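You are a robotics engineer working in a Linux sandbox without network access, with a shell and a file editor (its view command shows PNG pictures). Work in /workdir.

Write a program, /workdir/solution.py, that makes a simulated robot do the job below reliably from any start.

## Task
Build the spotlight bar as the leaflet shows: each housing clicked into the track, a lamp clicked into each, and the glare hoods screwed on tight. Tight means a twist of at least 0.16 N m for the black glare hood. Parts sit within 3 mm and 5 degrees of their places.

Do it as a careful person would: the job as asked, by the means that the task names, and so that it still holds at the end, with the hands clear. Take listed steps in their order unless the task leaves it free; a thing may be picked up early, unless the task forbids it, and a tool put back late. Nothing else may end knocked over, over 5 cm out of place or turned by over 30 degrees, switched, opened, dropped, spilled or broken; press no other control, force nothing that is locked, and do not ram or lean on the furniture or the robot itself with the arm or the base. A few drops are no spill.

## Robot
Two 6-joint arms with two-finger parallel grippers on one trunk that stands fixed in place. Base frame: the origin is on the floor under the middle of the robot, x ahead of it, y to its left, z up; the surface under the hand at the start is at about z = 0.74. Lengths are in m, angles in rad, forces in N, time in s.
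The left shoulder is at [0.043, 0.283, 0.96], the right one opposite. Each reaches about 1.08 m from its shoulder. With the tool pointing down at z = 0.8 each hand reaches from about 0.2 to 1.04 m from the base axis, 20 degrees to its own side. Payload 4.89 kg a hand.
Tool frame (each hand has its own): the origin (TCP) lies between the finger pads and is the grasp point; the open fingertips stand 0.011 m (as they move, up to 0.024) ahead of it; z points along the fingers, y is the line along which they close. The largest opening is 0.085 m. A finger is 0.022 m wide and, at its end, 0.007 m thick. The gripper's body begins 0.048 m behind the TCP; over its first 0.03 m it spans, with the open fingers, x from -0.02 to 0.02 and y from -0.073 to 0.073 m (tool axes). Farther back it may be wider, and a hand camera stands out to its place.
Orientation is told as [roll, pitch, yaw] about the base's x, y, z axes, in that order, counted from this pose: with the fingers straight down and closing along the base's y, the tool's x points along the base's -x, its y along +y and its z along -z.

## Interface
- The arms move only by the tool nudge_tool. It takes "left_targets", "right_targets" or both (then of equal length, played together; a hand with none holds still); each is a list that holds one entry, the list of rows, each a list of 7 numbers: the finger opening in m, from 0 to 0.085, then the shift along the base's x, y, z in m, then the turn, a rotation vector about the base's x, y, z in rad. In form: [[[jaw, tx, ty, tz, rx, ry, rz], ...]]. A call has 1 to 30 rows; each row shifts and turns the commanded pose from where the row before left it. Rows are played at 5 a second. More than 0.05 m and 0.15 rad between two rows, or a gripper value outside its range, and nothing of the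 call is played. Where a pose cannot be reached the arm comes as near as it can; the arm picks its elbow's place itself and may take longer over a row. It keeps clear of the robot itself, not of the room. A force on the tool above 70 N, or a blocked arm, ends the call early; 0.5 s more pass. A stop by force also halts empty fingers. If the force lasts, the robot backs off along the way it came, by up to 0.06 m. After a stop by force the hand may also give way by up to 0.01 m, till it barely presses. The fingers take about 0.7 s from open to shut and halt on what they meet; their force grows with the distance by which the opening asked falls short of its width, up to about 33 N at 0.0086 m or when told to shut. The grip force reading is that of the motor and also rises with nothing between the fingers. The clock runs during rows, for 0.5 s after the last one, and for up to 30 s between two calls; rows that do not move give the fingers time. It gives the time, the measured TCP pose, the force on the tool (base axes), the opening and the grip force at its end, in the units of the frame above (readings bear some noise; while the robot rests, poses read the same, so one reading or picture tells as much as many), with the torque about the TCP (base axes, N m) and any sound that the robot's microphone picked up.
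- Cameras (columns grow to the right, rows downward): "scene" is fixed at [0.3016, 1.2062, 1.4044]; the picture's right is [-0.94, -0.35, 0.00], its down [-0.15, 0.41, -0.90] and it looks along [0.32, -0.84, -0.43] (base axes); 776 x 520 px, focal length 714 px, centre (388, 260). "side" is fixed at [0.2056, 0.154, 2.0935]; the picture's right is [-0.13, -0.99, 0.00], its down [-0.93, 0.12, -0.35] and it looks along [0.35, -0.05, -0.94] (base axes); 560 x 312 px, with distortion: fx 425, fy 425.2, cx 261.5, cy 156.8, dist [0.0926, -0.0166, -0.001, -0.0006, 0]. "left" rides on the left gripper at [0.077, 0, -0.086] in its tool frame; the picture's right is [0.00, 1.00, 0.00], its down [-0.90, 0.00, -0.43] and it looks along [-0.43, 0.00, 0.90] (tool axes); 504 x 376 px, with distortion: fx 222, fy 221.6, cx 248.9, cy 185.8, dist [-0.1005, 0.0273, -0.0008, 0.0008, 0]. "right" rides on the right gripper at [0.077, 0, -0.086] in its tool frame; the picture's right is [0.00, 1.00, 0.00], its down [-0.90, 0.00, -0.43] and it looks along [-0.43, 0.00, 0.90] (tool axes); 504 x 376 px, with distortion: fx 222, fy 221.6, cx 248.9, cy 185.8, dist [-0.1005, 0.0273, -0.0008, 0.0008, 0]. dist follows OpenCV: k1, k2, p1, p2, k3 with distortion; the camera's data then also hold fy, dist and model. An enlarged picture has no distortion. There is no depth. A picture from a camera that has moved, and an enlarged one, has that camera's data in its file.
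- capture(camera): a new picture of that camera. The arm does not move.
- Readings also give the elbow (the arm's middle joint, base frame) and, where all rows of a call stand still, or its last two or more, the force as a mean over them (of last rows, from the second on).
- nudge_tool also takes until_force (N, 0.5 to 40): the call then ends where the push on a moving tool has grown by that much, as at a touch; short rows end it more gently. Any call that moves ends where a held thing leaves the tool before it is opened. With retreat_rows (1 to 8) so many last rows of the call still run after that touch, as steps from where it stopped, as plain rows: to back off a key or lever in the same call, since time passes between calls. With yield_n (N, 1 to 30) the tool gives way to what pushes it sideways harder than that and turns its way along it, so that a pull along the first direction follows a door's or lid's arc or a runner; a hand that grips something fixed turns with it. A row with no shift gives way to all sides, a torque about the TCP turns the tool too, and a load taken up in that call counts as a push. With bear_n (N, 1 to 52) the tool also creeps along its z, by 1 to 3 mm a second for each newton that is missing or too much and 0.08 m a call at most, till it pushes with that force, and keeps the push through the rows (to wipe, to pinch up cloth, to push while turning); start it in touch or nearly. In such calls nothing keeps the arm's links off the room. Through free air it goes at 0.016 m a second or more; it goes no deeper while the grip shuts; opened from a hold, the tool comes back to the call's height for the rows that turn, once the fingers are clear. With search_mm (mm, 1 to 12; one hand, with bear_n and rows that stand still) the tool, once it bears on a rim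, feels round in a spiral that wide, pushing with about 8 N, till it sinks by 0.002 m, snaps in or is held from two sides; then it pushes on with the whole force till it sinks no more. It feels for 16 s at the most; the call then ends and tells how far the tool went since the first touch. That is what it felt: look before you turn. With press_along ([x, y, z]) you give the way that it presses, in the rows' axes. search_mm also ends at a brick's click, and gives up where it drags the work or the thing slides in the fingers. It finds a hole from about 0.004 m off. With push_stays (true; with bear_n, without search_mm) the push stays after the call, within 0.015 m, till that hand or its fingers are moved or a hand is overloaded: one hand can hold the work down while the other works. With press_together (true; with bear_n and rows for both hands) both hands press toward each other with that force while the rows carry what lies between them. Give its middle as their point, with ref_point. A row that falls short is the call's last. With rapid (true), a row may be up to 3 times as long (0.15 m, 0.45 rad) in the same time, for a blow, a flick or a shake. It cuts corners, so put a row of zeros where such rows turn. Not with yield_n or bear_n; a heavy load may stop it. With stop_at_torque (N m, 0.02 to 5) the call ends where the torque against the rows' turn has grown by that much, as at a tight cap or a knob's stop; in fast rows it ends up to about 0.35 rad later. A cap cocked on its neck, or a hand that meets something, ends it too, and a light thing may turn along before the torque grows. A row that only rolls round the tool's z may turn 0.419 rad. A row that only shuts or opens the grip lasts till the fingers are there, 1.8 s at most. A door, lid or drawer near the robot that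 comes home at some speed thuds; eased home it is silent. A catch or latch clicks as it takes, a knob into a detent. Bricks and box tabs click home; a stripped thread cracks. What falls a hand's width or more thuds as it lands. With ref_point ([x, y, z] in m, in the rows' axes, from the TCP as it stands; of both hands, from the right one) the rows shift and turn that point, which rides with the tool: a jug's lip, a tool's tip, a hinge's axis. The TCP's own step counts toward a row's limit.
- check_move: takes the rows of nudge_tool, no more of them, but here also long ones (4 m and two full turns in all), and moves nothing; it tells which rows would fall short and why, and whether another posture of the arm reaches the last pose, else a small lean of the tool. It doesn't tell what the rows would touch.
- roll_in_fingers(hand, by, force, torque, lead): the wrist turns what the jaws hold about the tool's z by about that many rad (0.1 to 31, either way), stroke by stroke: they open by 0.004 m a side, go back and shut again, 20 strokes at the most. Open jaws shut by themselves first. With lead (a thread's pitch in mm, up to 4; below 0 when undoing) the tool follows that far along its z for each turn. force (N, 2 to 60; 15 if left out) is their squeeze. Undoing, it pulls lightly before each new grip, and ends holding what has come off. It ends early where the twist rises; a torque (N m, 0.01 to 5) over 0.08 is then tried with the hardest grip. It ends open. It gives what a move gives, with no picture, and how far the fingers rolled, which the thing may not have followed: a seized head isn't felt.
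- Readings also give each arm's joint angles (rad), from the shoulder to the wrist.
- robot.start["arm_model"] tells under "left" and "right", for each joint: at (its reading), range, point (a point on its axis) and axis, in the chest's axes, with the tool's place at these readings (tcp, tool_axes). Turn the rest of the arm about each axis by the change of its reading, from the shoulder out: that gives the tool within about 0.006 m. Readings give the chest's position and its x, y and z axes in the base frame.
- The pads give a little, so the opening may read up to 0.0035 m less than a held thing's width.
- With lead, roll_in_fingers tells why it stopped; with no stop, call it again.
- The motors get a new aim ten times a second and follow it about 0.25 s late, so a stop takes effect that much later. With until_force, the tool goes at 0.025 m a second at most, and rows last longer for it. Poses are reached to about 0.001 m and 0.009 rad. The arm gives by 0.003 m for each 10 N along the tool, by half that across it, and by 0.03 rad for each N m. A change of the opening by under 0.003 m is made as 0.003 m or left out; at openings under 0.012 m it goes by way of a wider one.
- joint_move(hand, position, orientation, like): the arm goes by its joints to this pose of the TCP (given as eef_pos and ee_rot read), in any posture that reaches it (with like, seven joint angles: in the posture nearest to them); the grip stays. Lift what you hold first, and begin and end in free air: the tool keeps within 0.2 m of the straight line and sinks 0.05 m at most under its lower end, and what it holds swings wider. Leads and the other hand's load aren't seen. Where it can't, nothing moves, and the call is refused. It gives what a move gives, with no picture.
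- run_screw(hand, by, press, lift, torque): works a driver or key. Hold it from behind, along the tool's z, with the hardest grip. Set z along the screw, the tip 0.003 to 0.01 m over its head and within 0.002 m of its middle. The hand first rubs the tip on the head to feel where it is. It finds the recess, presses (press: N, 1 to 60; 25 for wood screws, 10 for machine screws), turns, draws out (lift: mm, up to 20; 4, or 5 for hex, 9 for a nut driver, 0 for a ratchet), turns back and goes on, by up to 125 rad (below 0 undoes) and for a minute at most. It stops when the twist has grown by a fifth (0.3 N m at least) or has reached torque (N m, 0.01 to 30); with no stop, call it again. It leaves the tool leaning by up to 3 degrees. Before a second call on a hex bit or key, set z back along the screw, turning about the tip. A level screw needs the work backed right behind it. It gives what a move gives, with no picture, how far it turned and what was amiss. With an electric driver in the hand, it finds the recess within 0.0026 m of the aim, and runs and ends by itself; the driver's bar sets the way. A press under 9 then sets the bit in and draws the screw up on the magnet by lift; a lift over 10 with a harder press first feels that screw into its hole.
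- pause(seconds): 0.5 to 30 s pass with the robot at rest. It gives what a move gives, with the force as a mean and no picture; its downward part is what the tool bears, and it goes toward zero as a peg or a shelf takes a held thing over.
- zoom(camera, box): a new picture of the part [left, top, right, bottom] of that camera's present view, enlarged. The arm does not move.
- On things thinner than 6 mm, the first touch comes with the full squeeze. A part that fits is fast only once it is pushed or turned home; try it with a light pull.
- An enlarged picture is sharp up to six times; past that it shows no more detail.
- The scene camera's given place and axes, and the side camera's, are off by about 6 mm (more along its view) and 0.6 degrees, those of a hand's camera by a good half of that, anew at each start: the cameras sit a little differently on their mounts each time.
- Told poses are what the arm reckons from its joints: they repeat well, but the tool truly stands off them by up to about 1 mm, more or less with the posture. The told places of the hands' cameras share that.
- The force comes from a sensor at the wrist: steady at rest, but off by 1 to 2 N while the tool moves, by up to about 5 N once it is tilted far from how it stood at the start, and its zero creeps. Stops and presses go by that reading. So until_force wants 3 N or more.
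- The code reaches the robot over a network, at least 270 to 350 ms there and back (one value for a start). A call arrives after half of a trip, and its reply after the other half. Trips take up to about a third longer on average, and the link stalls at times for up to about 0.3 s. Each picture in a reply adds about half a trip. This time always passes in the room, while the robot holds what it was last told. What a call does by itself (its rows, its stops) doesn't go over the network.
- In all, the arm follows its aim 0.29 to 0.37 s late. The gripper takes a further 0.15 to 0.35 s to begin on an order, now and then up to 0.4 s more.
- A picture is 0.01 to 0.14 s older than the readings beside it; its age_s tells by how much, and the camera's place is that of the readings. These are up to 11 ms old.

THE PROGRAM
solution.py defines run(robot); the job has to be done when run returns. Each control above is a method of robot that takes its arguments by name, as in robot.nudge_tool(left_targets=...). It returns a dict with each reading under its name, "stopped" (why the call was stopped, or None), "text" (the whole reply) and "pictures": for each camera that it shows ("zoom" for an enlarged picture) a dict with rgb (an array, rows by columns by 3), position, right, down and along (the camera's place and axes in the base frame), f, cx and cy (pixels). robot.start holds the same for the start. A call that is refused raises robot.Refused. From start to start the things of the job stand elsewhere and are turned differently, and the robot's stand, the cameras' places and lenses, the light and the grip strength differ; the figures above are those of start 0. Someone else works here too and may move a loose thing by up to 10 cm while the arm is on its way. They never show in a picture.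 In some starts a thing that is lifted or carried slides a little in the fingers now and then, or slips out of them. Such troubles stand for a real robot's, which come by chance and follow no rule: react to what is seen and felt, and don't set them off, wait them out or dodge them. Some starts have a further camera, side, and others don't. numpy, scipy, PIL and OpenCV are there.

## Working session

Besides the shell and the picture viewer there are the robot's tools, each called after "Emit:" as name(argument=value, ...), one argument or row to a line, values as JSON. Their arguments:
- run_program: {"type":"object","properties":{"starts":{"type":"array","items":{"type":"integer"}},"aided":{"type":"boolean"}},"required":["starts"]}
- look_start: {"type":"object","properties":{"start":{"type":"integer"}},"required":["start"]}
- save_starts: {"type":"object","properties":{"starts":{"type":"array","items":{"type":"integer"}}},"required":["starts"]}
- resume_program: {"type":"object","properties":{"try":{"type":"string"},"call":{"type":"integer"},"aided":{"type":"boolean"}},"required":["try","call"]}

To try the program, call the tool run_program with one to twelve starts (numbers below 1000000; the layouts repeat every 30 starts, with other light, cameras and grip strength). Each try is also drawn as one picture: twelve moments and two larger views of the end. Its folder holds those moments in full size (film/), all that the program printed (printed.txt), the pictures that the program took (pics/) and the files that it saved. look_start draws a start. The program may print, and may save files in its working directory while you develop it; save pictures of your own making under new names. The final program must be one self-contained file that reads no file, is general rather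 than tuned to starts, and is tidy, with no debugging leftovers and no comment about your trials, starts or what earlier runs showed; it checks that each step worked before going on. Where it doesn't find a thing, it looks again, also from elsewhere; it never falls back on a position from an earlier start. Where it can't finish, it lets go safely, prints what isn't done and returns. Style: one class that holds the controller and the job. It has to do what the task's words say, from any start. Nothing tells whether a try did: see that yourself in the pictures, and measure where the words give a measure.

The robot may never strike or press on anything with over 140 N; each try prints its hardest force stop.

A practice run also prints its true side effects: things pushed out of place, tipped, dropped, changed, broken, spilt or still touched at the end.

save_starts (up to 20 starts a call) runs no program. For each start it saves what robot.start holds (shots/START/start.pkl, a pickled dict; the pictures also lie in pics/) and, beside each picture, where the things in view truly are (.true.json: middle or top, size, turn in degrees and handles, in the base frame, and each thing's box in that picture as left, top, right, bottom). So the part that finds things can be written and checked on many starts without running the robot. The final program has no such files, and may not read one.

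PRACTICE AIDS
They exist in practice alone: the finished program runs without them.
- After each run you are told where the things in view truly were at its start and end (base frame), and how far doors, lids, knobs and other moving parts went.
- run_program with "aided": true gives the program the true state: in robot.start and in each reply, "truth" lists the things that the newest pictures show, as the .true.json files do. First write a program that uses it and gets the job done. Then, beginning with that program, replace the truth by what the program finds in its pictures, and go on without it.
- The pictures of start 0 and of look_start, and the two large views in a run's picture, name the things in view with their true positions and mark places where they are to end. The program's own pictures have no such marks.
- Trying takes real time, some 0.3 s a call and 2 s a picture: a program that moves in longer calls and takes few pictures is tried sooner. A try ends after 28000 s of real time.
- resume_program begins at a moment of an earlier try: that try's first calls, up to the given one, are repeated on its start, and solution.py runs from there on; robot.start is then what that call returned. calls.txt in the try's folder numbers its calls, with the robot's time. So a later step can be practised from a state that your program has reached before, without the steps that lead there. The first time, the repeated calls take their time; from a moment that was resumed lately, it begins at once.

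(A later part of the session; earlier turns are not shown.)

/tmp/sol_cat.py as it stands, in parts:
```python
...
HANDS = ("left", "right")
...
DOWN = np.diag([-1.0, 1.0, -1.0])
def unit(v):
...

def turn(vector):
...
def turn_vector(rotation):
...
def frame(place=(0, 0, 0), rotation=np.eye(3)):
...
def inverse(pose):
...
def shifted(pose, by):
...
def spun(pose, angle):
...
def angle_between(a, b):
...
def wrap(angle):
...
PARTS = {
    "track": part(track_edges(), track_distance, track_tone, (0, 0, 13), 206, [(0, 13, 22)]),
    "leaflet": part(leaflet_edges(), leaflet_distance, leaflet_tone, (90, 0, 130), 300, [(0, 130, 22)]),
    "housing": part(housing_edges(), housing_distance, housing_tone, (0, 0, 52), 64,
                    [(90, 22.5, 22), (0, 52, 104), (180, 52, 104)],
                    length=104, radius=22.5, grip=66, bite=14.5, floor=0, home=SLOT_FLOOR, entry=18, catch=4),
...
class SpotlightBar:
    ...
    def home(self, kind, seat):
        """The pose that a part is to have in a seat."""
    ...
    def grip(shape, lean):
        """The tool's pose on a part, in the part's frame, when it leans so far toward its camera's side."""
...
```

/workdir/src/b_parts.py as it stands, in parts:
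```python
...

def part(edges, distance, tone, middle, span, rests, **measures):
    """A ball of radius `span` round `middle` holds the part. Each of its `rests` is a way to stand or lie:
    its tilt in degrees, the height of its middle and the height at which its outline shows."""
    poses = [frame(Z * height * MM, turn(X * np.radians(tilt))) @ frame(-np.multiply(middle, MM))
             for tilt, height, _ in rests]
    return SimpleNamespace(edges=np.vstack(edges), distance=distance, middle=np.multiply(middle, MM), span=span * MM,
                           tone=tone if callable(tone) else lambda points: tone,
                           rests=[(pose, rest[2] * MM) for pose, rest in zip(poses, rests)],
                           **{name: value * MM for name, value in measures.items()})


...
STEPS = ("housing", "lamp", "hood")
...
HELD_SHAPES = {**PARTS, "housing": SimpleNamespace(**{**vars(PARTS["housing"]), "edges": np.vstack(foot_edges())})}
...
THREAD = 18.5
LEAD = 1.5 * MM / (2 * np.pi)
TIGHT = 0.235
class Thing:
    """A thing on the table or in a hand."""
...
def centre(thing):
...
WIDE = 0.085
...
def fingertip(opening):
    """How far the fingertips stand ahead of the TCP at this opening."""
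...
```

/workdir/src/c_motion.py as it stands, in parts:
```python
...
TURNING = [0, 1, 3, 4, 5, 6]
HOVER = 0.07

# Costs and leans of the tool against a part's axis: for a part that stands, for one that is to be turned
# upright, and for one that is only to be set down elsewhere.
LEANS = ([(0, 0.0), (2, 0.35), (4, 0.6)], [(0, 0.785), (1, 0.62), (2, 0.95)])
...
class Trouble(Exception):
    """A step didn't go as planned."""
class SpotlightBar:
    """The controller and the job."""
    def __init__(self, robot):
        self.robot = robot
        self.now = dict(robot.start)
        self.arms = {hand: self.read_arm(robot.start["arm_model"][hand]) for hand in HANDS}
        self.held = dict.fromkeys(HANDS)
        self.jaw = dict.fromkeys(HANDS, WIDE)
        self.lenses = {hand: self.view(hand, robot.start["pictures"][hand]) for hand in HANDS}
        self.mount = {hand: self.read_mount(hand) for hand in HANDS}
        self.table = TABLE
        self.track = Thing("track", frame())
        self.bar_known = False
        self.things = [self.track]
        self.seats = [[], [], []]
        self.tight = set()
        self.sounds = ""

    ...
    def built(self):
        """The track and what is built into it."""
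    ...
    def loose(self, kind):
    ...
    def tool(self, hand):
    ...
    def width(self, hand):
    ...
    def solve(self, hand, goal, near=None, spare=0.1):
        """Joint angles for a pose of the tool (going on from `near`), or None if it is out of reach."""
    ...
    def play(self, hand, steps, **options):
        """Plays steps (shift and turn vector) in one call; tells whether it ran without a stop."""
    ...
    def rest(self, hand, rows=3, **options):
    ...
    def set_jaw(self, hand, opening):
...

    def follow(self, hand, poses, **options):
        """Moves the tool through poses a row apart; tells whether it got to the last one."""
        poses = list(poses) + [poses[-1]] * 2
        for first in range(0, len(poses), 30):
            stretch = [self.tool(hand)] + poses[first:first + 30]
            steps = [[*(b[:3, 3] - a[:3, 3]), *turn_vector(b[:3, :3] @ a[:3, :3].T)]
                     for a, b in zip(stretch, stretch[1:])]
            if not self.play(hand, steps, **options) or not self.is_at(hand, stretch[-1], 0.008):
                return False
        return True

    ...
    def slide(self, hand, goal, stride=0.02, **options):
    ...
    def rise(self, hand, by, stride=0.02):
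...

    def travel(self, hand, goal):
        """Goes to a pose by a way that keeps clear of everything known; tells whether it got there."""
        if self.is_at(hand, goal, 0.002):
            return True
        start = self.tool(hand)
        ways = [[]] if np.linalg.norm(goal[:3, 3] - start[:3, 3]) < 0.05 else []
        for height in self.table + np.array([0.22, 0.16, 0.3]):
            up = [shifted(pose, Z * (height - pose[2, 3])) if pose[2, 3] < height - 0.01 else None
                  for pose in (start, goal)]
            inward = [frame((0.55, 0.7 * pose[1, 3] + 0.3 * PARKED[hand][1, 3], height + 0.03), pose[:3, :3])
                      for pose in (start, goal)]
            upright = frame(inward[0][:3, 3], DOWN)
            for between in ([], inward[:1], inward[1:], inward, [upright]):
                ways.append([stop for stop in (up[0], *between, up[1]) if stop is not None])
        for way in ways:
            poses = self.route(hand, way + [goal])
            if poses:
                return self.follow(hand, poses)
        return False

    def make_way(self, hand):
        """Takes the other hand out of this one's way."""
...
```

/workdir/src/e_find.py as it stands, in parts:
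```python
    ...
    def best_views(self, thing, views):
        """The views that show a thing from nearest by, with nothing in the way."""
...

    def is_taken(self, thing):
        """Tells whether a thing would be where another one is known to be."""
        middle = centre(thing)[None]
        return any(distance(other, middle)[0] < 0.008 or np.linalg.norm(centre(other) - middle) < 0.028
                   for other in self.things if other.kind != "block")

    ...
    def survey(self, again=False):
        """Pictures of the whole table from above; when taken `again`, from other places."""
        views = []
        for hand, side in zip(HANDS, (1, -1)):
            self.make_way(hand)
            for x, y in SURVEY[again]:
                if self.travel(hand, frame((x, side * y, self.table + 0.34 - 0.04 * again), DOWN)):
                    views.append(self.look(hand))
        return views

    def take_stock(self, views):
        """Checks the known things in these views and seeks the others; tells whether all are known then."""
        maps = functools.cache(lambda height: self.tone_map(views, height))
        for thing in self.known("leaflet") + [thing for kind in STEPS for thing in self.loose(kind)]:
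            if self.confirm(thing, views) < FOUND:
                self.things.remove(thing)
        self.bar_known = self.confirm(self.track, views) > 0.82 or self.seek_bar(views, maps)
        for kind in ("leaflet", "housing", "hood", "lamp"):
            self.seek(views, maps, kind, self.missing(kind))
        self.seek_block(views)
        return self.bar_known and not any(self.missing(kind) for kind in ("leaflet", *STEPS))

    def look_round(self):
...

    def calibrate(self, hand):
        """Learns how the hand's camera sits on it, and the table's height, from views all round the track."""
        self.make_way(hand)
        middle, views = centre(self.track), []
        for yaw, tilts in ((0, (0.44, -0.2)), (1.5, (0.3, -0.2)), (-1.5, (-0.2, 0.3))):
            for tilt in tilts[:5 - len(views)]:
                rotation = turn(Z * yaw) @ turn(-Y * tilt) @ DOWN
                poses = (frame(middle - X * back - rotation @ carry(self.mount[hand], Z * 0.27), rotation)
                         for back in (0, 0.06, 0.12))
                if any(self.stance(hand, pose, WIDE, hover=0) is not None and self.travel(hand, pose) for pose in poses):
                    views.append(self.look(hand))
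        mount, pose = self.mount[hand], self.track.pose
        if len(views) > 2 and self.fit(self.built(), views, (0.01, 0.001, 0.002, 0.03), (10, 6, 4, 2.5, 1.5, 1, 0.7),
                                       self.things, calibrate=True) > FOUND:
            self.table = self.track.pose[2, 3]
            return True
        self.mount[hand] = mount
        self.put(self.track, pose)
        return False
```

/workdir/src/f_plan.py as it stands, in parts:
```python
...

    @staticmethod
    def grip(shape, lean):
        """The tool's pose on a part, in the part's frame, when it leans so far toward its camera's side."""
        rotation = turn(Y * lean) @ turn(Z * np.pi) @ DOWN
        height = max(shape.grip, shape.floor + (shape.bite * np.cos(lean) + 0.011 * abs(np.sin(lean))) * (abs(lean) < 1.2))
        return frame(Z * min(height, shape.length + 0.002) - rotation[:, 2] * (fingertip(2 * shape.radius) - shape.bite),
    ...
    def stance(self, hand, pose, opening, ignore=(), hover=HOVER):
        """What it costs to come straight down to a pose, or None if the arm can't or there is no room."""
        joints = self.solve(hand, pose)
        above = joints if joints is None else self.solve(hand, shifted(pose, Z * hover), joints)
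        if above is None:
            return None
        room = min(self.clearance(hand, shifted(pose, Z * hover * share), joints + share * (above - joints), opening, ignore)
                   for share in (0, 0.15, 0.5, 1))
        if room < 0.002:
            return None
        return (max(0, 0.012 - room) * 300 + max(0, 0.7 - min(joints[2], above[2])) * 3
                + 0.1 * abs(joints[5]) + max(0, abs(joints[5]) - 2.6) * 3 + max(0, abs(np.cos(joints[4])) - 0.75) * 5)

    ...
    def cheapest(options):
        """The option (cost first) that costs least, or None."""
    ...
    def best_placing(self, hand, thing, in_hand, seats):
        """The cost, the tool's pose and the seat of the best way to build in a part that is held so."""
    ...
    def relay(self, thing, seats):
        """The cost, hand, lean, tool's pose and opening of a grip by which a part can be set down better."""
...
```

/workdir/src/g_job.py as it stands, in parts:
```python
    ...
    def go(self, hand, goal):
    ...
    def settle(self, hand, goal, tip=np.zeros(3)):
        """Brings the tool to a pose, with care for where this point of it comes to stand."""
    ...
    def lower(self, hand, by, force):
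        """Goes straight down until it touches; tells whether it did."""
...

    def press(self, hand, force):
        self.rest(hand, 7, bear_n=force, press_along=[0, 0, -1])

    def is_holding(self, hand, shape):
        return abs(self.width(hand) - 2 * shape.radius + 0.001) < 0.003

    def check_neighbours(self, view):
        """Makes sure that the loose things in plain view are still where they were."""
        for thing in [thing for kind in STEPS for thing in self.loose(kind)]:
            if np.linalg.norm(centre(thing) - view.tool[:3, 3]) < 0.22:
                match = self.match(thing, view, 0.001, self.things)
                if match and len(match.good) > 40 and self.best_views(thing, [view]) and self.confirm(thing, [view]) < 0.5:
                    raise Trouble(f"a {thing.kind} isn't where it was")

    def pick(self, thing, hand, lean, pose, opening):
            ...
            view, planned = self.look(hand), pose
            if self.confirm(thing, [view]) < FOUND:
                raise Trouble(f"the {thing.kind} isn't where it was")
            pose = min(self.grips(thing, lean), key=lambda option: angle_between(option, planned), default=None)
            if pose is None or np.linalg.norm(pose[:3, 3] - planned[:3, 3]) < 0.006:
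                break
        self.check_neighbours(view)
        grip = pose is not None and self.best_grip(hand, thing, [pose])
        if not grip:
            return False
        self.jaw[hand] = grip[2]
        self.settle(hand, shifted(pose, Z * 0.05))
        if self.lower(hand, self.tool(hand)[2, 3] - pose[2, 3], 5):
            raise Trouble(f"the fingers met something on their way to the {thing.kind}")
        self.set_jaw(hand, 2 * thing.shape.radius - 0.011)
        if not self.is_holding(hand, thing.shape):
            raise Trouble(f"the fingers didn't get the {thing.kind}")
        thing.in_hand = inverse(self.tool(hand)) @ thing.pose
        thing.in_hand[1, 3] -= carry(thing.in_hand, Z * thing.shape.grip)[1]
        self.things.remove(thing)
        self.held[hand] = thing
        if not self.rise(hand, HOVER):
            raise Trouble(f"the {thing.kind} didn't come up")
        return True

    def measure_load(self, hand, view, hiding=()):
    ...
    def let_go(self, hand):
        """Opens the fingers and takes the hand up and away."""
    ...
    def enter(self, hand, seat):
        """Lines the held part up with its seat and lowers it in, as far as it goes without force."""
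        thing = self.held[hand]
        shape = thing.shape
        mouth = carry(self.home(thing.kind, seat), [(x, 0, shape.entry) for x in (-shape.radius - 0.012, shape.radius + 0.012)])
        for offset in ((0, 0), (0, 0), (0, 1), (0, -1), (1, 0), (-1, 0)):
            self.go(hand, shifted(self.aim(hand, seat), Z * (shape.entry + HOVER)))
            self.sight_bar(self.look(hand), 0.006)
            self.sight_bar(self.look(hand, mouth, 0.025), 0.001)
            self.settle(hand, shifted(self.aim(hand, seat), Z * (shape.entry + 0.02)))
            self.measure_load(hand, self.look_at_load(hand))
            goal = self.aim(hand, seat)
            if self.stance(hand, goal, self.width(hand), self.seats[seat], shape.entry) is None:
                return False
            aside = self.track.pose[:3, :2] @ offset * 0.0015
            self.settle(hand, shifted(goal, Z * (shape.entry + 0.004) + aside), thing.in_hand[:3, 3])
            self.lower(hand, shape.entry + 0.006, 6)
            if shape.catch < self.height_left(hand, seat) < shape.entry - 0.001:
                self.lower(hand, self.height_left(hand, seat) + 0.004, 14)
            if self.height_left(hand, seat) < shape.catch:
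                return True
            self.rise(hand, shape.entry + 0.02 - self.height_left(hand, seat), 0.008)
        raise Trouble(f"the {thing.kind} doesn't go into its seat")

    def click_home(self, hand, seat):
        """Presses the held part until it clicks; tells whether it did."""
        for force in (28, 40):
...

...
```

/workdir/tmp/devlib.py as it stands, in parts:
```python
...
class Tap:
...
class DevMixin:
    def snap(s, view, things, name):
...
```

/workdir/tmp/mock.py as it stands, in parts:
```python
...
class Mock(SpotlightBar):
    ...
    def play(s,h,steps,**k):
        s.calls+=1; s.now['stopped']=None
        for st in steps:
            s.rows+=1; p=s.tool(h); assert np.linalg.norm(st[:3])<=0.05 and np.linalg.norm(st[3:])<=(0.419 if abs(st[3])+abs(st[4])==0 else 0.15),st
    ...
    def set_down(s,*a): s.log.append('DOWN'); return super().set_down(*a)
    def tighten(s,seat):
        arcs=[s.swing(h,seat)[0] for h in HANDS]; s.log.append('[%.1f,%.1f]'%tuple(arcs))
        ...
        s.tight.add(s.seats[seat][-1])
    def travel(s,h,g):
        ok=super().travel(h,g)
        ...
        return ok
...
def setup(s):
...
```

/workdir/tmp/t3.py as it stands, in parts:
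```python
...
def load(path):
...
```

```bash
cd /workdir && python3 - <<'E'
import re
p='src/c_motion.py'; s=open(p).read()
s=s.replace('''    def travel(self, hand, goal):
''','''    def lifted(self, hand, pose, height):
        """A pose at this height over the given one, drawn in as far as the arm's reach asks; or None."""
        inward = unit((self.arms[hand].points[0] - pose[:3, 3]) * [1, 1, 0])
        poses = (shifted(pose, Z * (height - pose[2, 3]) + inward * back) for back in (0, 0.03, 0.06, 0.1, 0.15))
        if pose[2, 3] < height - 0.01:
            return next((pose for pose in poses if self.solve(hand, pose, spare=0.09) is not None), None)
        return None

    def travel(self, hand, goal):
''')
s=s.replace('''            up = [shifted(pose, Z * (height - pose[2, 3])) if pose[2, 3] < height - 0.01 else None
                  for pose in (start, goal)]
''','''            up = [self.lifted(hand, pose, height) for pose in (start, goal)]
''')
open(p,'w').write(s)
E
(timeout 570 python3 tmp/mock.py $(seq 1 2 29) > tmp/m1.txt 2>&1 & timeout 570 python3 tmp/mock.py $(seq 0 2 28) > tmp/m0.txt 2>&1; wait); sort -n tmp/m0.txt tmp/m1.txt
```

```text
0 [0, 3, 3, 3, 1] ok 11s 130 54 1226 cal5 cal5 hou:l0.8 hou:l0.8 hou:l0.9 lam:r0.0 lam:l0.0 lam:r0.0 hoo:l0.0 [4.8,0.0] hoo:l0.0 [4.8,4.8] hoo:r0.0 [4.8,4.8]
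1 [0, 3, 3, 3, 1] ok 10s 139 55 1218 cal5 cal5 hou:l0.8 hou:l0.8 hou:l-2.4 DOWN hou:l0.8 lam:r0.0 lam:r0.0 lam:r0.0 hoo:l0.0 [4.8,4.8] hoo:r0.0 [0.0,4.8] hoo:r0.0 [4.8,4.8]
2 [0, 3, 3, 3, 1] ok 10s 130 54 1226 cal5 cal5 hou:l0.8 hou:l0.8 hou:l0.8 lam:r0.0 lam:l0.0 lam:l0.0 hoo:r0.0 [0.0,4.8] hoo:l0.0 [4.8,4.8] hoo:r0.3 [4.8,0.0]
3 [1, 3, 3, 3, 1] ok 12s 138 55 1174 cal5 cal5 hou:l0.8 hou:l0.8 hou:l1.6 DOWN hou:l0.8 lam:r0.0 lam:r0.0 lam:r0.0 hoo:l0.0 [4.8,4.8] hoo:r0.0 [4.8,4.8] hoo:l0.0 [4.8,4.8]
4 [1, 3, 3, 3, 1] ok 9s 129 54 1167 cal5 cal5 hou:r0.8 hou:r0.8 hou:l0.8 lam:r0.0 lam:r0.0 lam:r0.0 hoo:r0.0 [0.0,4.8] hoo:l0.0 [4.8,4.8] hoo:r0.0 [4.8,4.8]
5 [0, 3, 3, 3, 1] ok 11s 127 54 1124 cal5 cal5 hou:l0.8 hou:l0.8 hou:l0.9 lam:r0.0 lam:r0.0 lam:r0.0 hoo:l0.0 [4.8,4.8] hoo:r0.0 [4.8,4.8] hoo:r0.0 [4.8,4.8]
6 [0, 3, 3, 3, 1] ok 9s 132 54 1160 cal5 cal5 hou:l0.8 hou:l0.8 hou:l0.8 lam:r0.0 lam:r0.0 lam:r0.3 hoo:l0.0 [4.8,4.8] hoo:r0.0 [4.8,4.8] hoo:l0.0 [4.8,4.8]
7 [0, 3, 3, 3, 1] ok 10s 141 55 1235 cal5 cal5 hou:l0.8 hou:l0.9 hou:l1.6 DOWN hou:l0.8 lam:r0.0 lam:r0.0 lam:r0.0 hoo:l0.0 [4.8,4.8] hoo:r0.0 [4.8,4.8] hoo:r0.0 [0.0,4.8]
8 [1, 3, 3, 3, 1] ok 9s 132 54 1181 cal5 cal5 hou:l0.8 hou:r0.8 hou:l0.9 lam:r0.0 lam:r0.0 lam:r0.0 hoo:r0.0 [4.8,4.8] hoo:l0.0 [4.8,4.8] hoo:r0.0 [4.8,4.8]
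9 [0, 3, 3, 3, 1] ok 9s 130 54 1141 cal5 cal5 hou:l0.8 hou:l0.8 hou:l0.8 lam:r0.0 lam:r0.0 lam:r0.0 hoo:r0.0 [4.8,4.8] hoo:l0.0 [4.8,4.8] hoo:l0.0 [4.8,4.8]
10 [0, 3, 3, 3, 1] TROUBLE the arm didn't get there 8s 127 53 1125 cal5 cal4 hou:r0.8 hou:l0.8 hou:l0.8 lam:r0.0 lam:r0.0 lam:r0.3 hoo:r0.0 [0.0,4.8] hoo:r0.0 [0.0,4.8] hoo:l0.3 [0.0,0.0] NOWAY
11 [0, 3, 3, 3, 1] ok 9s 130 54 1180 cal5 cal5 hou:l0.8 hou:l0.8 hou:l0.8 lam:r0.0 lam:r0.3 lam:l0.3 hoo:l0.0 [4.8,0.0] hoo:r0.0 [4.8,4.8] hoo:l0.0 [4.8,0.0]
12 [0, 3, 3, 3, 1] ok 7s 126 54 1104 cal5 cal5 hou:l0.8 hou:l0.8 hou:l0.8 lam:r0.0 lam:r0.0 lam:r0.0 hoo:r0.0 [0.0,4.8] hoo:l0.0 [4.8,4.8] hoo:l0.0 [4.8,4.8]
13 [0, 3, 3, 3, 1] ok 9s 137 55 1174 cal5 cal5 hou:l0.8 hou:l0.9 hou:l1.6 DOWN hou:l0.8 lam:r0.0 lam:r0.0 lam:l0.3 hoo:l0.0 [4.8,0.0] hoo:l0.0 [4.8,4.8] hoo:l0.0 [4.8,4.8]
14 [0, 3, 3, 3, 1] ok 9s 128 54 1140 cal5 cal5 hou:l0.8 hou:l0.8 hou:l0.8 lam:r0.0 lam:r0.3 lam:r0.6 hoo:l0.0 [4.8,0.0] hoo:l0.0 [4.8,0.0] hoo:r0.0 [0.0,4.8]
15 [1, 3, 3, 3, 1] ok 9s 128 54 1199 cal5 cal5 hou:l0.8 hou:l0.9 hou:r0.8 lam:r0.0 lam:r0.0 lam:r0.0 hoo:l0.0 [4.8,4.8] hoo:l0.0 [4.8,4.8] hoo:r0.0 [4.8,4.8]
16 [0, 3, 3, 3, 1] ok 10s 129 54 1180 cal5 cal5 hou:l0.8 hou:l0.8 hou:l0.9 lam:r0.0 lam:r0.0 lam:r0.3 hoo:l0.0 [4.8,4.8] hoo:r0.0 [4.8,4.8] hoo:r0.3 [4.8,0.0]
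17 [1, 3, 3, 3, 1] ok 14s 139 55 1208 cal5 cal5 hou:r0.8 hou:l0.8 hou:l1.6 DOWN hou:l0.8 lam:r0.0 lam:r0.0 lam:r0.0 hoo:l0.0 [4.8,4.8] hoo:l0.0 [4.8,4.8] hoo:l0.0 [4.8,4.8]
18 [0, 3, 3, 3, 1] ok 13s 129 54 1128 cal5 cal5 hou:l0.8 hou:l0.8 hou:l0.8 lam:l0.0 lam:r0.0 lam:r0.0 hoo:l0.0 [4.8,0.0] hoo:r0.0 [4.8,4.8] hoo:r0.0 [4.8,4.8]
19 [0, 3, 3, 3, 1] ok 13s 128 54 1143 cal5 cal5 hou:l0.8 hou:l0.8 hou:l0.8 lam:r0.0 lam:r0.0 lam:r0.0 hoo:r0.0 [4.8,4.8] hoo:l0.0 [4.8,4.8] hoo:r0.0 [4.8,4.8]
20 [0, 3, 3, 3, 1] ok 14s 148 56 1255 cal5 cal5 hou:l0.8 hou:r1.6 DOWN hou:r0.8 hou:r1.6 DOWN hou:r0.8 lam:r0.0 lam:r0.0 lam:r0.0 hoo:l0.0 [4.8,4.8] hoo:r0.0 [4.8,4.8] hoo:r0.0 [0.0,4.8]
21 [0, 3, 3, 3, 1] ok 14s 138 55 1204 cal5 cal5 hou:l0.8 hou:l0.8 hou:l1.6 DOWN hou:l0.8 lam:r0.0 lam:r0.0 lam:l0.3 hoo:r0.0 [4.8,4.8] hoo:l0.0 [4.8,0.0] hoo:l0.0 [4.8,4.8]
22 [0, 3, 3, 3, 1] ok 13s 126 54 1085 cal5 cal5 hou:l0.8 hou:l0.8 hou:l0.8 lam:r0.0 lam:r0.0 lam:r0.0 hoo:r0.0 [4.8,4.8] hoo:r0.0 [0.0,4.8] hoo:r0.0 [4.8,4.8]
23 [0, 3, 3, 3, 1] ok 12s 140 55 1237 cal5 cal5 hou:l0.8 hou:l0.8 hou:l1.6 DOWN hou:l0.8 lam:l0.0 lam:r0.0 lam:l0.0 hoo:l0.0 [4.8,0.0] hoo:r0.0 [4.8,4.8] hoo:l0.0 [4.8,4.8]
24 [0, 3, 3, 3, 1] ok 13s 137 55 1192 cal5 cal5 hou:l0.8 hou:l1.6 DOWN hou:l0.8 hou:l0.8 lam:r0.0 lam:r0.0 lam:r0.0 hoo:l0.0 [4.8,4.8] hoo:l0.0 [4.8,4.8] hoo:r0.0 [0.0,4.8]
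25 [0, 3, 3, 3, 1] ok 12s 141 55 1242 cal5 cal5 hou:l0.8 hou:r0.8 hou:l1.6 DOWN hou:r0.8 lam:r0.0 lam:r0.0 lam:r0.0 hoo:l0.0 [4.8,4.8] hoo:r0.0 [0.0,4.8] hoo:r0.0 [4.8,4.8]
26 [0, 3, 3, 3, 1] ok 12s 140 55 1257 cal5 cal5 hou:l0.8 hou:l0.8 hou:l-2.0 DOWN hou:l0.8 lam:r0.0 lam:r0.0 lam:r0.3 hoo:l0.0 [4.8,4.8] hoo:l0.0 [4.8,0.0] hoo:l0.0 [4.8,4.8]
27 [0, 3, 3, 3, 1] ok 14s 128 54 1165 cal5 cal5 hou:r0.8 hou:l0.8 hou:l0.8 lam:r0.0 lam:r0.0 lam:r0.0 hoo:r0.0 [4.8,4.8] hoo:l0.0 [4.8,4.8] hoo:l0.0 [4.8,4.8]
28 [1, 3, 3, 3, 1] ok 15s 133 54 1229 cal5 cal5 hou:l0.8 hou:l0.8 hou:r0.8 lam:l0.0 lam:r0.0 lam:l0.0 hoo:l0.0 [4.8,4.8] hoo:r0.0 [4.8,4.8] hoo:l0.0 [4.8,4.8]
29 [0, 3, 3, 3, 1] ok 12s 128 54 1139 cal5 cal5 hou:l0.8 hou:l0.8 hou:l0.8 lam:r0.0 lam:r0.0 lam:r0.0 hoo:l0.0 [4.8,4.8] hoo:r0.0 [4.8,4.8] hoo:r0.0 [4.8,4.8]
```

```bash
cd /workdir && cat > tmp/dbg2.py <<'E'
exec(open('/workdir/tmp/mock.py').read().split("if __name__=='__main__':\n  for s")[0])
for s in range(30):
    S=setup(s); out=[]
    for seat in range(3):
        pose=S.home('hood',seat)@S.grip(PARTS['hood'],0); best=[]
        for h in HANDS:
            e=[]
            for up in (0,0.04,0.07):
                q=next((q for sp in (0,2,4) if (q:=S.solve(h,shifted(spun(pose,sp),Z*up),spare=0.0)) is not None),None)
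                e.append(0 if q is None else q[2])
            best.append(e)
        out.append((np.round(pose[:2,3],2).tolist(),np.round(max(best),2).tolist()))
    if min(o[1][2] for o in out)<0.8: print(s,out)
print(S.arms['left'].limits)
E
python3 tmp/dbg2.py
```

```text
10 [([0.88, 0.02], [0, 0, 0]), ([0.86, -0.1], [0.7, 0.63, 0.56]), ([0.84, -0.23], [1.03, 0.98, 0.93])]
11 [([0.78, -0.01], [0.88, 0.82, 0.76]), ([0.77, 0.12], [1.17, 1.12, 1.07]), ([0.77, 0.24], [1.36, 1.32, 1.28])]
14 [([0.83, 0.22], [1.04, 0.99, 0.95]), ([0.83, 0.09], [0.87, 0.82, 0.76]), ([0.82, -0.03], [0.78, 0.71, 0.65])]
[[-2.9671  2.9671]
 [-1.6581  1.9548]
 [ 0.0349  2.8623]
 [-1.1519  4.7648]
 [-2.9671  2.9671]
 [-3.0543  3.0543]]
```

```bash
cd /workdir && cat > tmp/dbg3.py <<'E'
exec(open('/workdir/tmp/mock.py').read().split("if __name__=='__main__':\n  for s")[0])
S=setup(10)
print(S.arms['left'].points,S.arms['left'].axes,S.arms['left'].tool)
pose=S.home('hood',0)@S.grip(PARTS['hood'],0); print(pose)
for h in HANDS:
  for lean in (0,0.1,0.2):
    q=None
    for x in np.arange(0.7,1.0,0.005):
        g=frame((x,pose[1,3],pose[2,3]),turn(-Y*lean)@DOWN); n=S.solve(h,g,q,spare=0.0)
        if n is None: break
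        q=n
    print(h,lean,x-0.005,q)
E
python3 tmp/dbg3.py; grep -h -o '"chest position[^]]*]' -r start0 | head -2; python3 - <<'E'
import pickle
for s in (10,14,11,0):
    d=pickle.load(open(f'/workdir/shots/{s}/start.pkl','rb')); print(s,d['chest position'],d['chest axes'],d['left_eef_pos'])
E
```

```text
[[0.0598 0.42   0.9601]
 [0.0126 0.2903 0.9601]
 [0.1358 0.3849 1.3768]
 [0.501  0.2518 1.3257]
 [0.4575 0.1325 1.3257]
 [0.5515 0.0982 1.2257]] [[ 0.      0.     -1.    ]
 [ 0.3423  0.9396  0.    ]
 [ 0.3423  0.9396  0.    ]
 [-0.3423 -0.9396  0.    ]
 [ 0.9396 -0.3423  0.    ]
 [ 0.0001  0.0003  1.    ]] [[-1.      0.0001 -0.0001  0.5514]
 [ 0.0001  1.     -0.0003  0.0982]
 [ 0.0001 -0.0003 -1.      1.0836]
 [ 0.      0.      0.      1.    ]]
[[-0.1564 -0.9877  0.      0.8796]
 [-0.9877  0.1564  0.      0.0215]
 [ 0.      0.     -1.      0.8787]
 [ 0.      0.      0.      1.    ]]
left 0 0.8750000000000001 [0.3065 1.2796 0.1928 1.4728 1.5707 0.3064]
left 0.1 0.9050000000000001 [0.3045 1.3587 0.0577 1.5125 1.6006 0.303 ]
left 0.2 0.9300000000000002 [0.3042 1.3755 0.0565 1.6238 1.6302 0.2984]
right 0 0.8550000000000001 [0.3588 1.3058 0.1389 1.4455 1.5708 0.3589]
right 0.1 0.8800000000000001 [0.3585 1.3074 0.1627 1.5643 1.6058 0.357 ]
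right 0.2 0.9050000000000001 [0.3581 1.3231 0.1636 1.6748 1.6405 0.3516]
10 [-0.0002, 0.0, 0.9601] [[1.0, 0.0, 0.0], [0.0, 1.0, 0.0], [0.0, 0.0, 1.0]] [0.5517, 0.0981, 1.0836]
14 [0.0, 0.0001, 0.96] [[1.0, 0.0, 0.0], [0.0, 1.0, 0.0], [0.0, 0.0, 1.0]] [0.5338, 0.1722, 1.0774]
11 [-0.0001, -0.0, 0.96] [[1.0, 0.0, 0.0], [0.0, 1.0, 0.0], [0.0, 0.0, 1.0]] [0.5343, 0.1696, 1.0715]
0 [0.0001, -0.0, 0.96] [[1.0, 0.0, 0.0], [0.0, 1.0, 0.0], [0.0, 0.0, 1.0]] [0.5114, 0.2296, 1.0716]
```

```bash
cd /workdir && python3 - <<'E'
p='src/g_job.py'; s=open(p).read()
a=s.index('    def click_home(self, hand, seat):')
s=s[:a]+'''    def has_clicked(self):
        return "snap" in self.sounds or "click" in self.sounds

    def press_home(self, hand):
        """Presses down until a click is heard; tells whether it was."""
        for force in (28, 40):
            if not self.has_clicked():
                self.rest(hand, 7, bear_n=force, press_along=[0, 0, -1])
        return self.has_clicked()

    def build_in(self, hand, seats):
        """Puts the held part into one of these seats; a housing or a lamp is clicked in."""
        thing = self.held[hand]
        placing = self.best_placing(hand, thing, thing.in_hand, seats)
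        if not placing:
            return self.set_down(hand, seats)
        _, pose, seat = placing
        self.attempt, self.sounds = (hand, pose), ""
        self.make_way(hand)
        self.go(hand, shifted(pose, Z * (thing.shape.entry + HOVER)))
        if not self.enter(hand, seat):
            return self.set_down(hand, seats)
        if thing.kind != "hood" and self.press_home(hand):
            self.fast.add(thing)
        self.let_go(hand)
        thing.pose = self.home(thing.kind, seat)
        self.seats[seat].append(thing)

    def come_over(self, hand, seat, pose, opening):
        """Brings the empty hand over a seat's top part and checks both; returns the pose as the track now asks it."""
        thing, local = self.seats[seat][-1], inverse(self.track.pose) @ pose
        self.attempt, self.jaw[hand] = (hand, pose), opening
        self.make_way(hand)
        self.go(hand, shifted(pose, Z * HOVER))
        view = self.look(hand)
        self.sight_bar(view, 0.006)
        if not self.sits(thing, [view]):
            raise Trouble(f"the {thing.kind} isn't on its seat")
        return self.track.pose @ local

    def push_in(self, seat):
        """Clicks a part in that slid in the fingers before it clicked: the fingertips push on its rim."""
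        thing, opening = self.seats[seat][-1], 0.028
        rim = thing.pose @ frame(Z * thing.shape.length)
        poses = [(10 * lean, spun(rim, spin) @ frame(rotation=turn(Y * lean) @ turn(Z * np.pi) @ DOWN)
                  @ frame(-Z * fingertip(opening))) for lean in (0, 0.2) for spin in np.arange(12) * np.pi / 6]
        plan = self.cheapest((extra + cost, hand, pose) for hand in HANDS for extra, pose in poses
                             if (cost := self.stance(hand, pose, opening, self.seats[seat])) is not None)
        if not plan:
            raise Trouble(f"no hand can push the {thing.kind} in")
        hand, self.sounds = plan[1], ""
        pose = self.come_over(hand, seat, plan[2], opening)
        self.settle(hand, shifted(pose, Z * 0.012))
        clicked = self.lower(hand, 0.016, 5) and self.press_home(hand)
        self.rise(hand, HOVER)
        if not clicked:
            raise Trouble(f"the {thing.kind} doesn't click in")
        self.fast.add(thing)

    # ------------------------------------------------------------------ screwing a hood on

    def swing(self, hand, seat):
        """The widest arc through which the hand can turn a hood clockwise, and the tool's pose at its start."""
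        options, step = [], 2 * np.pi / 21
        for _, lean in LEANS[0]:
            poses = [spun(self.home("hood", seat), -step * i) @ self.grip(PARTS["hood"], lean) for i in range(21)]
            costs = 2 * [self.stance(hand, pose, HOOD_OPEN, self.seats[seat]) for pose in poses]
            for first, pose in enumerate(poses):
                run = list(itertools.takewhile(lambda cost: cost is not None, costs[first:first + 16]))
                if len(run) > 4:
                    options.append((8 * lean - step * len(run) + 0.5 * max(run), step * (len(run) - 1), hand, pose))
            if options and self.cheapest(options)[0] < -2:
                break
        return self.cheapest(options) or (None,)

    def twist(self, hand, axis):
        """The torque on the tool about an upright axis."""
        return self.now[hand + "_torque"][2] + np.cross(self.tool(hand)[:3, 3] - axis, self.force(hand))[2]

    def roll(self, hand, axis, angle, sink=0.0, **options):
        """Turns the tool clockwise about an upright axis while it sinks; tells whether it ran without a stop."""
        count, start = int(np.ceil(abs(angle) / 0.145)), self.tool(hand)
        poses = [frame(axis - Z * sink * share, turn(-Z * angle * share)) @ frame(-axis) @ start
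                 for share in np.arange(count + 1) / count]
        return self.play(hand, self.steps(poses + poses[-1:] * min(3, 30 - count)), **options)

    def draw_tight(self, hand, axis, zero):
        """Turns on in small steps until the twist is high enough; tells whether it got so."""
        twists = [0.0]
        while len(twists) < 11 and not (twists[-1] > TIGHT and twists[-2] > 0.7 * TIGHT):
            self.roll(hand, axis, 0.05, 0.0003)
            twists.append(self.twist(hand, axis) - zero)
        return min(twists[-2:]) > 0.8 * TIGHT

    def tighten(self, seat):
        """Screws the hood that lies on a seat's thread down, stroke by stroke, until it is tight."""
        hood = self.seats[seat][-1]
        plan = self.cheapest(self.swing(hand, seat) for hand in HANDS)
        if not plan:
            raise Trouble("no hand can turn the hood")
        _, arc, hand, start = plan
        start = shifted(self.come_over(hand, seat, start, HOOD_OPEN), Z * 0.002)
        axis, stroke, turned = hood.pose[:3, 3], arc - 0.5, 0.0
        self.settle(hand, shifted(start, Z * 0.04))
        if self.lower(hand, self.tool(hand)[2, 3] - start[2, 3], 5):
            raise Trouble("the fingers met something on their way to the hood")
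        while hood not in self.fast and turned < 2 * THREAD:
            self.settle(hand, start)
            zero = self.twist(hand, axis)
            self.shut_on(hand, hood)
            self.rise(hand, -0.001)
            if not self.roll(hand, axis, stroke, stroke * LEAD, stop_at_torque=0.07) and self.draw_tight(hand, axis, zero):
                self.fast.add(hood)
            rolled = wrap(turn_vector(start[:3, :3] @ self.tool(hand)[:3, :3].T)[2] - arc / 2) + arc / 2
            turned += max(rolled, 0.5)
            self.set_jaw(hand, HOOD_OPEN)
            if hood not in self.fast:
                self.roll(hand, axis, -min(rolled, 4.3))
        self.rise(hand, HOVER)
        if hood not in self.fast:
            raise Trouble("the hood doesn't get tight")

    # ------------------------------------------------------------------ the job

    def next_move(self, kind, seats):
        """Builds one more part of a kind in, or brings one into a better place for that."""
        things = self.loose(kind)
        plans = [(*plan, thing) for thing in things if (plan := self.direct(thing, seats))]
        direct = bool(plans)
        plans = plans or itertools.islice(((*plan, thing) for thing in things if (plan := self.relay(thing, seats))), 1)
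        plan = self.cheapest(plans)
        if not plan:
            raise Trouble(f"no {kind} can be taken")
        _, hand, lean, pose, opening, thing = plan
        self.pick(thing, hand, lean, pose, opening)
        if direct:
            self.build_in(hand, seats)
        else:
            self.set_down(hand, seats)

    def next_step(self):
        """Does the next thing that the leaflet asks for; tells whether there was one."""
        for level, kind in enumerate(STEPS):
            for seat, parts in enumerate(self.seats):
                if len(parts) == level + 1 and parts[-1] not in self.fast:
                    (self.tighten if kind == "hood" else self.push_in)(seat)
                    return True
            if seats := [seat for seat, parts in enumerate(self.seats) if len(parts) == level]:
                if hand := next((hand for hand in HANDS if self.held[hand]), None):
                    self.build_in(hand, seats)
                else:
                    self.next_move(kind, seats)
                return True
        return False

    def get_clear(self):
        """Takes the hands up from whatever they are at; only a part that is well held comes along."""
        for hand in HANDS:
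            if self.held[hand] and not self.is_holding(hand, self.held[hand].shape):
                self.held[hand] = None
            if not self.held[hand] and self.now[hand + "_finger_force"] > 5:
                self.set_jaw(hand, min(WIDE, self.width(hand) + 0.014))
            if above := self.lifted(hand, self.tool(hand), self.table + 0.22) is not None:
                self.rise(hand, 0.03)
                self.slide(hand, self.lifted(hand, self.tool(hand), self.table + 0.25))

    def get_bearings(self):
        """Finds everything; the first time, the cameras are calibrated on the track too."""
        views = self.look_round()
        if not self.bar_known:
            raise Trouble("the track isn't to be seen")
        if todo := [hand for hand in HANDS[::-1] if hand not in self.calibrated]:
            self.calibrated.update(hand for hand in todo if self.calibrate(hand))
            self.take_stock(views)

    def work(self):
        for _ in range(PATIENCE):
            try:
                self.get_clear()
                self.get_bearings()
                while self.next_step():
                    pass
                break
            except (Trouble, self.robot.Refused) as trouble:
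                print(f"Looking again, since {trouble}.")
                self.failed += [self.attempt] if self.attempt else []
                self.attempt = None
        for hand in HANDS:
            self.make_way(hand)


def run(robot):
    SpotlightBar(robot).work()
'''
s=s.replace('''    def press(self, hand, force):
        self.rest(hand, 7, bear_n=force, press_along=[0, 0, -1])

''','')
s=s.replace('''    def check_neighbours(self, view):''','''    def shut_on(self, hand, thing):
        self.set_jaw(hand, 2 * thing.shape.radius - 0.011)
        if not self.is_holding(hand, thing.shape):
            raise Trouble(f"the fingers didn't get the {thing.kind}")

    def check_neighbours(self, view):''')
s=s.replace('''        self.set_jaw(hand, 2 * thing.shape.radius - 0.011)
        if not self.is_holding(hand, thing.shape):
            raise Trouble(f"the fingers didn't get the {thing.kind}")
        thing.in_hand = inverse''','''        self.shut_on(hand, thing)
        thing.in_hand = inverse''')
s=s.replace('''        self.make_way(hand)
        self.jaw[hand] = opening
        for _ in range(3):''','''        self.attempt, self.jaw[hand] = (hand, pose), opening
        self.make_way(hand)
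        for _ in range(3):''')
s=s.replace('''        if not grip:
            return False
''','''        if not grip:
            raise Trouble(f"there is no room to take the {thing.kind}")
''')
s=s.replace('''didn't come up")
        return True
''','''didn't come up")
''')
s=s.replace('''            if self.height_left(hand, seat) < shape.catch:
                return True''','''            if not self.is_holding(hand, shape):
                raise Trouble(f"the {thing.kind} has left the fingers")
            if self.height_left(hand, seat) < shape.catch or self.has_clicked():
                return True''')
s=s.replace('''            if above := self.lifted(hand, self.tool(hand), self.table + 0.22) is not None:
                self.rise(hand, 0.03)
                self.slide(hand, self.lifted(hand, self.tool(hand), self.table + 0.25))
''','''            if self.tool(hand)[2, 3] < self.table + 0.2:
                self.rise(hand, HOVER)
''')
open(p,'w').write(s)

p='src/c_motion.py'; s=open(p).read()
s=s.replace('''        self.tight = set()
''','''        self.fast = set()
        self.calibrated = set()
        self.attempt, self.failed = None, []
''')
s=s.replace('''HOVER = 0.07
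''','''HOVER = 0.07
HOOD_OPEN = 0.068
PATIENCE = 12
''')
s=s.replace('''    def follow(self, hand, poses, **options):''','''    @staticmethod
    def steps(poses):
        return [[*(b[:3, 3] - a[:3, 3]), *turn_vector(b[:3, :3] @ a[:3, :3].T)] for a, b in zip(poses, poses[1:])]

    def follow(self, hand, poses, **options):''')
s=s.replace('''            steps = [[*(b[:3, 3] - a[:3, 3]), *turn_vector(b[:3, :3] @ a[:3, :3].T)]
                     for a, b in zip(stretch, stretch[1:])]
            if not self.play(hand, steps, **options) or''','''            if not self.play(hand, self.steps(stretch), **options) or''')
open(p,'w').write(s)

p='src/f_plan.py'; s=open(p).read()
s=s.replace('''        return (max(0, 0.012 - room) * 300 +''','''        failures = sum(hand == other and np.linalg.norm(pose[:3, 3] - tried[:3, 3]) < 0.015 and angle_between(pose, tried) < 0.1
                       for other, tried in self.failed)
        return (2 * failures + max(0, 0.012 - room) * 300 +''')
open(p,'w').write(s)

p='src/e_find.py'; s=open(p).read()
s=s.replace('''    def is_taken(self, thing):''','''    def sits(self, thing, views):
        """Tells whether a part is to be seen on its seat, at home or a little above."""
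        probe = Thing(thing.kind, thing.pose)
        hiding = [other for other in self.things if other is not thing]
        slack = (0.001, 0.003, 0.02, 0.001)
        return self.fit([probe], self.best_views(thing, views) or views, slack, (4, 2.5, 1.5, 1), hiding) > 0.5

    def is_taken(self, thing):''')
s=s.replace('''        for kind in ("leaflet", "housing", "hood", "lamp"):
''','''        for parts in self.seats:
            if self.bar_known and parts and parts[-1] not in self.fast and not self.sits(parts[-1], views):
                self.things.remove(parts.pop())
        for kind in ("leaflet", "housing", "hood", "lamp"):
''')
open(p,'w').write(s)

p='tmp/mock.py'; s=open(p).read()
a=s.index('    def tighten(s,seat):'); b=s.index('    def travel(s,h,g):')
s=s[:a]+'''    def press_home(s,*a): return True
    def sits(s,*a): return True
    def roll(s,*a,**k): super().roll(*a,**k); return not k
    def draw_tight(s,*a): return True
    def tighten(s,seat):
        p=s.cheapest(s.swing(h,seat) for h in HANDS); s.log.append('[%s%.1f/%.1f]'%(p[2][0],p[1],np.arccos(-p[3][2,2])) if p else '[none]'); super().tighten(seat)
'''+s[b:]
s=s.replace("for st in steps:","assert len(steps)<=30\n        for st in steps:")
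open(p,'w').write(s)
E
cat > tmp/dev1.py <<'E'


class Dev(DevMixin, SpotlightBar):
    SNAP = False

    def say(s, *a):
        print(f'[{s.robot.n}]', *a)

    def confirm(s, thing, views):
        r = super().confirm(thing, views)
        if len(views) == 1: s.say('confirm', thing.kind, round(r, 2), centre(thing))
        return r

    def take_stock(s, views):
        r = super().take_stock(views)
        s.say('stock', r, 'table', round(s.table, 4), ' '.join(f'{t.kind[:4]}{np.round(centre(t), 3).tolist()}' for t in s.things))
        pickle.dump([(t.kind, t.pose) for t in s.things], open(f'things_{s.robot.n}.pkl', 'wb'))
        return r

    def calibrate(s, hand):
        r = super().calibrate(hand); s.say('calibrate', hand, r, s.table); return r

    def look(s, hand, *a):
        v = super().look(hand, *a); s.last_view = v; return v

    def sight_bar(s, view, sideways):
        p = s.track.pose
        try: super().sight_bar(view, sideways)
        finally:
            d = inverse(p) @ s.track.pose
            s.say('bar', np.round(d[:3, 3] * 1000, 1), round(turn_vector(d[:3, :3])[2], 4), 'share', round(s.share, 2))
            if s.SNAP: s.snap(view, s.built(), 'bar')

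    def fit(s, *a, **k):
        s.share = super().fit(*a, **k); s.shares = getattr(s, 'shares', [])[-8:] + [round(s.share, 2)]; return s.share

    def sits(s, thing, views):
        r = super().sits(thing, views); s.say('sits', thing.kind, r, round(s.share, 2)); return r

    def measure_load(s, hand, view, hiding=()):
        th = s.held[hand]; p = th.in_hand; s.shares = []
        try: super().measure_load(hand, view, hiding)
        finally:
            d = inverse(p) @ th.in_hand
            s.say('load', th.kind, np.round(d[:3, 3] * 1000, 1), np.round(turn_vector(d[:3, :3]), 3), s.shares)
            if s.SNAP:
                pr = Thing(th.kind, view.tool @ th.in_hand); pr.in_hand, pr.shape = th.in_hand, HELD_SHAPES[th.kind]
                s.snap(view, [pr], 'load')

    def pick(s, thing, hand, lean, pose, opening):
        s.say('PICK', thing.kind, hand, round(lean, 2), pose[:3, 3], round(opening, 3)); return super().pick(thing, hand, lean, pose, opening)

    def set_down(s, hand, seats):
        s.say('SET DOWN'); return super().set_down(hand, seats)

    def height_left(s, hand, seat):
        h = super().height_left(hand, seat)
        if getattr(s, 'said', None) != s.robot.n: s.say('left', round(h * 1000, 1), s.force(hand)); s.said = s.robot.n
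        return h

    def press_home(s, hand):
        n = s.robot.n; r = super().press_home(hand); s.say('press', r, s.robot.n - n, s.force(hand)); return r

    def push_in(s, seat):
        s.say('PUSH IN', seat); return super().push_in(seat)

    def tighten(s, seat):
        s.say('TIGHTEN', seat); s.total = 0; return super().tighten(seat)

    def roll(s, hand, axis, angle, sink=0.0, **k):
        a = s.tool(hand); r = super().roll(hand, axis, angle, sink, **k)
        if angle > 0:
            s.total += wrap(turn_vector(a[:3, :3] @ s.tool(hand)[:3, :3].T)[2] - angle / 2) + angle / 2
            s.say('roll', round(angle, 2), 'total', round(s.total, 2), 'twist', round(s.twist(hand, axis), 3), s.force(hand))
        return r

    def next_step(s):
        d = {k: v for k, v in s.__dict__.items() if k not in ('robot', 'last_view')}
        pickle.dump((s.robot.n, d), open(f'ck_{s.robot.n}.pkl', 'wb'))
        return super().next_step()

    def get_clear(s):
        if s.robot.n:
            s.say('RECOVER')
            d = {k: v for k, v in s.__dict__.items() if k not in ('robot',)}
            pickle.dump((s.robot.n, d), open(f'ck_{s.robot.n}_r.pkl', 'wb'))
        return super().get_clear()


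def run(robot):
    import io, contextlib
    buf = io.StringIO(); t0 = time.time()
    S = Dev(Tap(robot))
    try:
        with contextlib.redirect_stdout(buf): S.work()
    finally:
        open('log.txt', 'w').write(buf.getvalue())
        L = buf.getvalue().splitlines()
        print('fast', len(S.fast), 'calls', S.robot.n, 'real', round(time.time() - t0), '|', ' | '.join(l.replace('Looking again, since ', '') for l in L if not l.startswith('[') or 'PUSH' in l or 'DOWN' in l))
E
sed -i 's/def part(edges, distance, tone, middle, span, rests, \*\*measures):/def part(edges, distance, tone, middle, span, rests, **measures):/' src/b_parts.py
timeout 300 python3 tmp/mock.py 10 14 2; ./mk.sh tmp/dev1.py
```

```text
10 [0, 3, 3, 3, 1] ok 12s 153 56 1294 cal5 cal4 hou:r0.8 hou:l0.8 hou:l0.8 lam:r0.0 lam:r0.0 lam:r0.3 hoo:r0.0 [r4.5/0.0] hoo:r0.0 [r4.5/0.0] hoo:l0.3 [l2.1/0.4]
14 [0, 3, 3, 3, 1] ok 9s 152 57 1283 cal5 cal5 hou:l0.8 hou:l0.8 hou:l0.8 lam:r0.0 lam:r0.3 lam:r0.6 hoo:l0.0 [l4.5/0.0] hoo:l0.0 [l4.5/0.0] hoo:r0.0 [r4.5/0.0]
2 [0, 3, 3, 3, 1] ok 8s 154 57 1378 cal5 cal5 hou:l0.8 hou:l0.8 hou:l0.8 lam:r0.0 lam:l0.0 lam:l0.0 hoo:r0.0 [r4.5/0.0] hoo:l0.0 [l4.5/0.0] hoo:r0.3 [l4.5/0.0]
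```

Emit:
run_program(
  starts=[62],
)

```text
start 62: the program crashed; ended at 104 s after 39 calls; force stops 0; side effects: none; picture: runs/017_start62/film.png
truly, at the start (base frame, m): white lighting track middle [0.771, 0.019, 0.753], turned -89.0 degrees; white spot housing middle [0.435, 0.209, 0.762], turned -11.0 degrees; white spot housing middle [0.657, 0.297, 0.762], turned -170.0 degrees; white spot housing middle [0.619, 0.06, 0.762], turned -37.0 degrees; reflector lamp middle [0.506, -0.266, 0.782], turned -93.0 degrees; reflector lamp middle [0.574, -0.27, 0.782], turned -93.0 degrees; reflector lamp middle [0.642, -0.273, 0.782], turned -93.0 degrees; black glare hood middle [0.646, -0.1, 0.762], turned -163.0 degrees; black glare hood middle [0.481, 0.045, 0.762], turned -13.0 degrees; black glare hood middle [0.771, -0.322, 0.762], turned -42.0 degrees; wooden lamp block middle [0.574, -0.27, 0.757], turned -93.0 degrees
truly, at the end (base frame, m): white lighting track middle [0.771, 0.019, 0.753], turned -89.0 degrees; white spot housing middle [0.435, 0.209, 0.762], turned -11.0 degrees; white spot housing middle [0.657, 0.297, 0.762], turned -170.0 degrees; white spot housing middle [0.619, 0.06, 0.762], turned -37.0 degrees; reflector lamp middle [0.506, -0.266, 0.782], turned -93.0 degrees; reflector lamp middle [0.574, -0.27, 0.782], turned -93.0 degrees; reflector lamp middle [0.642, -0.273, 0.782], turned -93.0 degrees; black glare hood middle [0.646, -0.1, 0.762], turned -163.0 degrees; black glare hood middle [0.481, 0.045, 0.762], turned -13.0 degrees; black glare hood middle [0.771, -0.322, 0.762], turned -42.0 degrees; leaflet middle [0.949, 0.029, 0.873], turned -91.0 degrees; wooden lamp block middle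 [0.574, -0.27, 0.757], turned -93.0 degrees
fast 0 calls 39 real 167 | 
Traceback (most recent call last):
  File "solution.py", line 1600, in run
    with contextlib.redirect_stdout(buf): S.work()
                                          ~~~~~~^^
  File "solution.py", line 1420, in work
    while self.next_step():
          ~~~~~~~~~~~~~~^^
  File "solution.py", line 1584, in next_step
    pickle.dump((s.robot.n, d), open(f'ck_{s.robot.n}.pkl', 'wb'))
    ~~~~~~~~~~~^^^^^^^^^^^^^^^^^^^^^^^^^^^^^^^^^^^^^^^^^^^^^^^^^^^
_pickle.PicklingError: Can't pickle <class '<run_path>.Thing'>: import of module '<run_path>' failed
```

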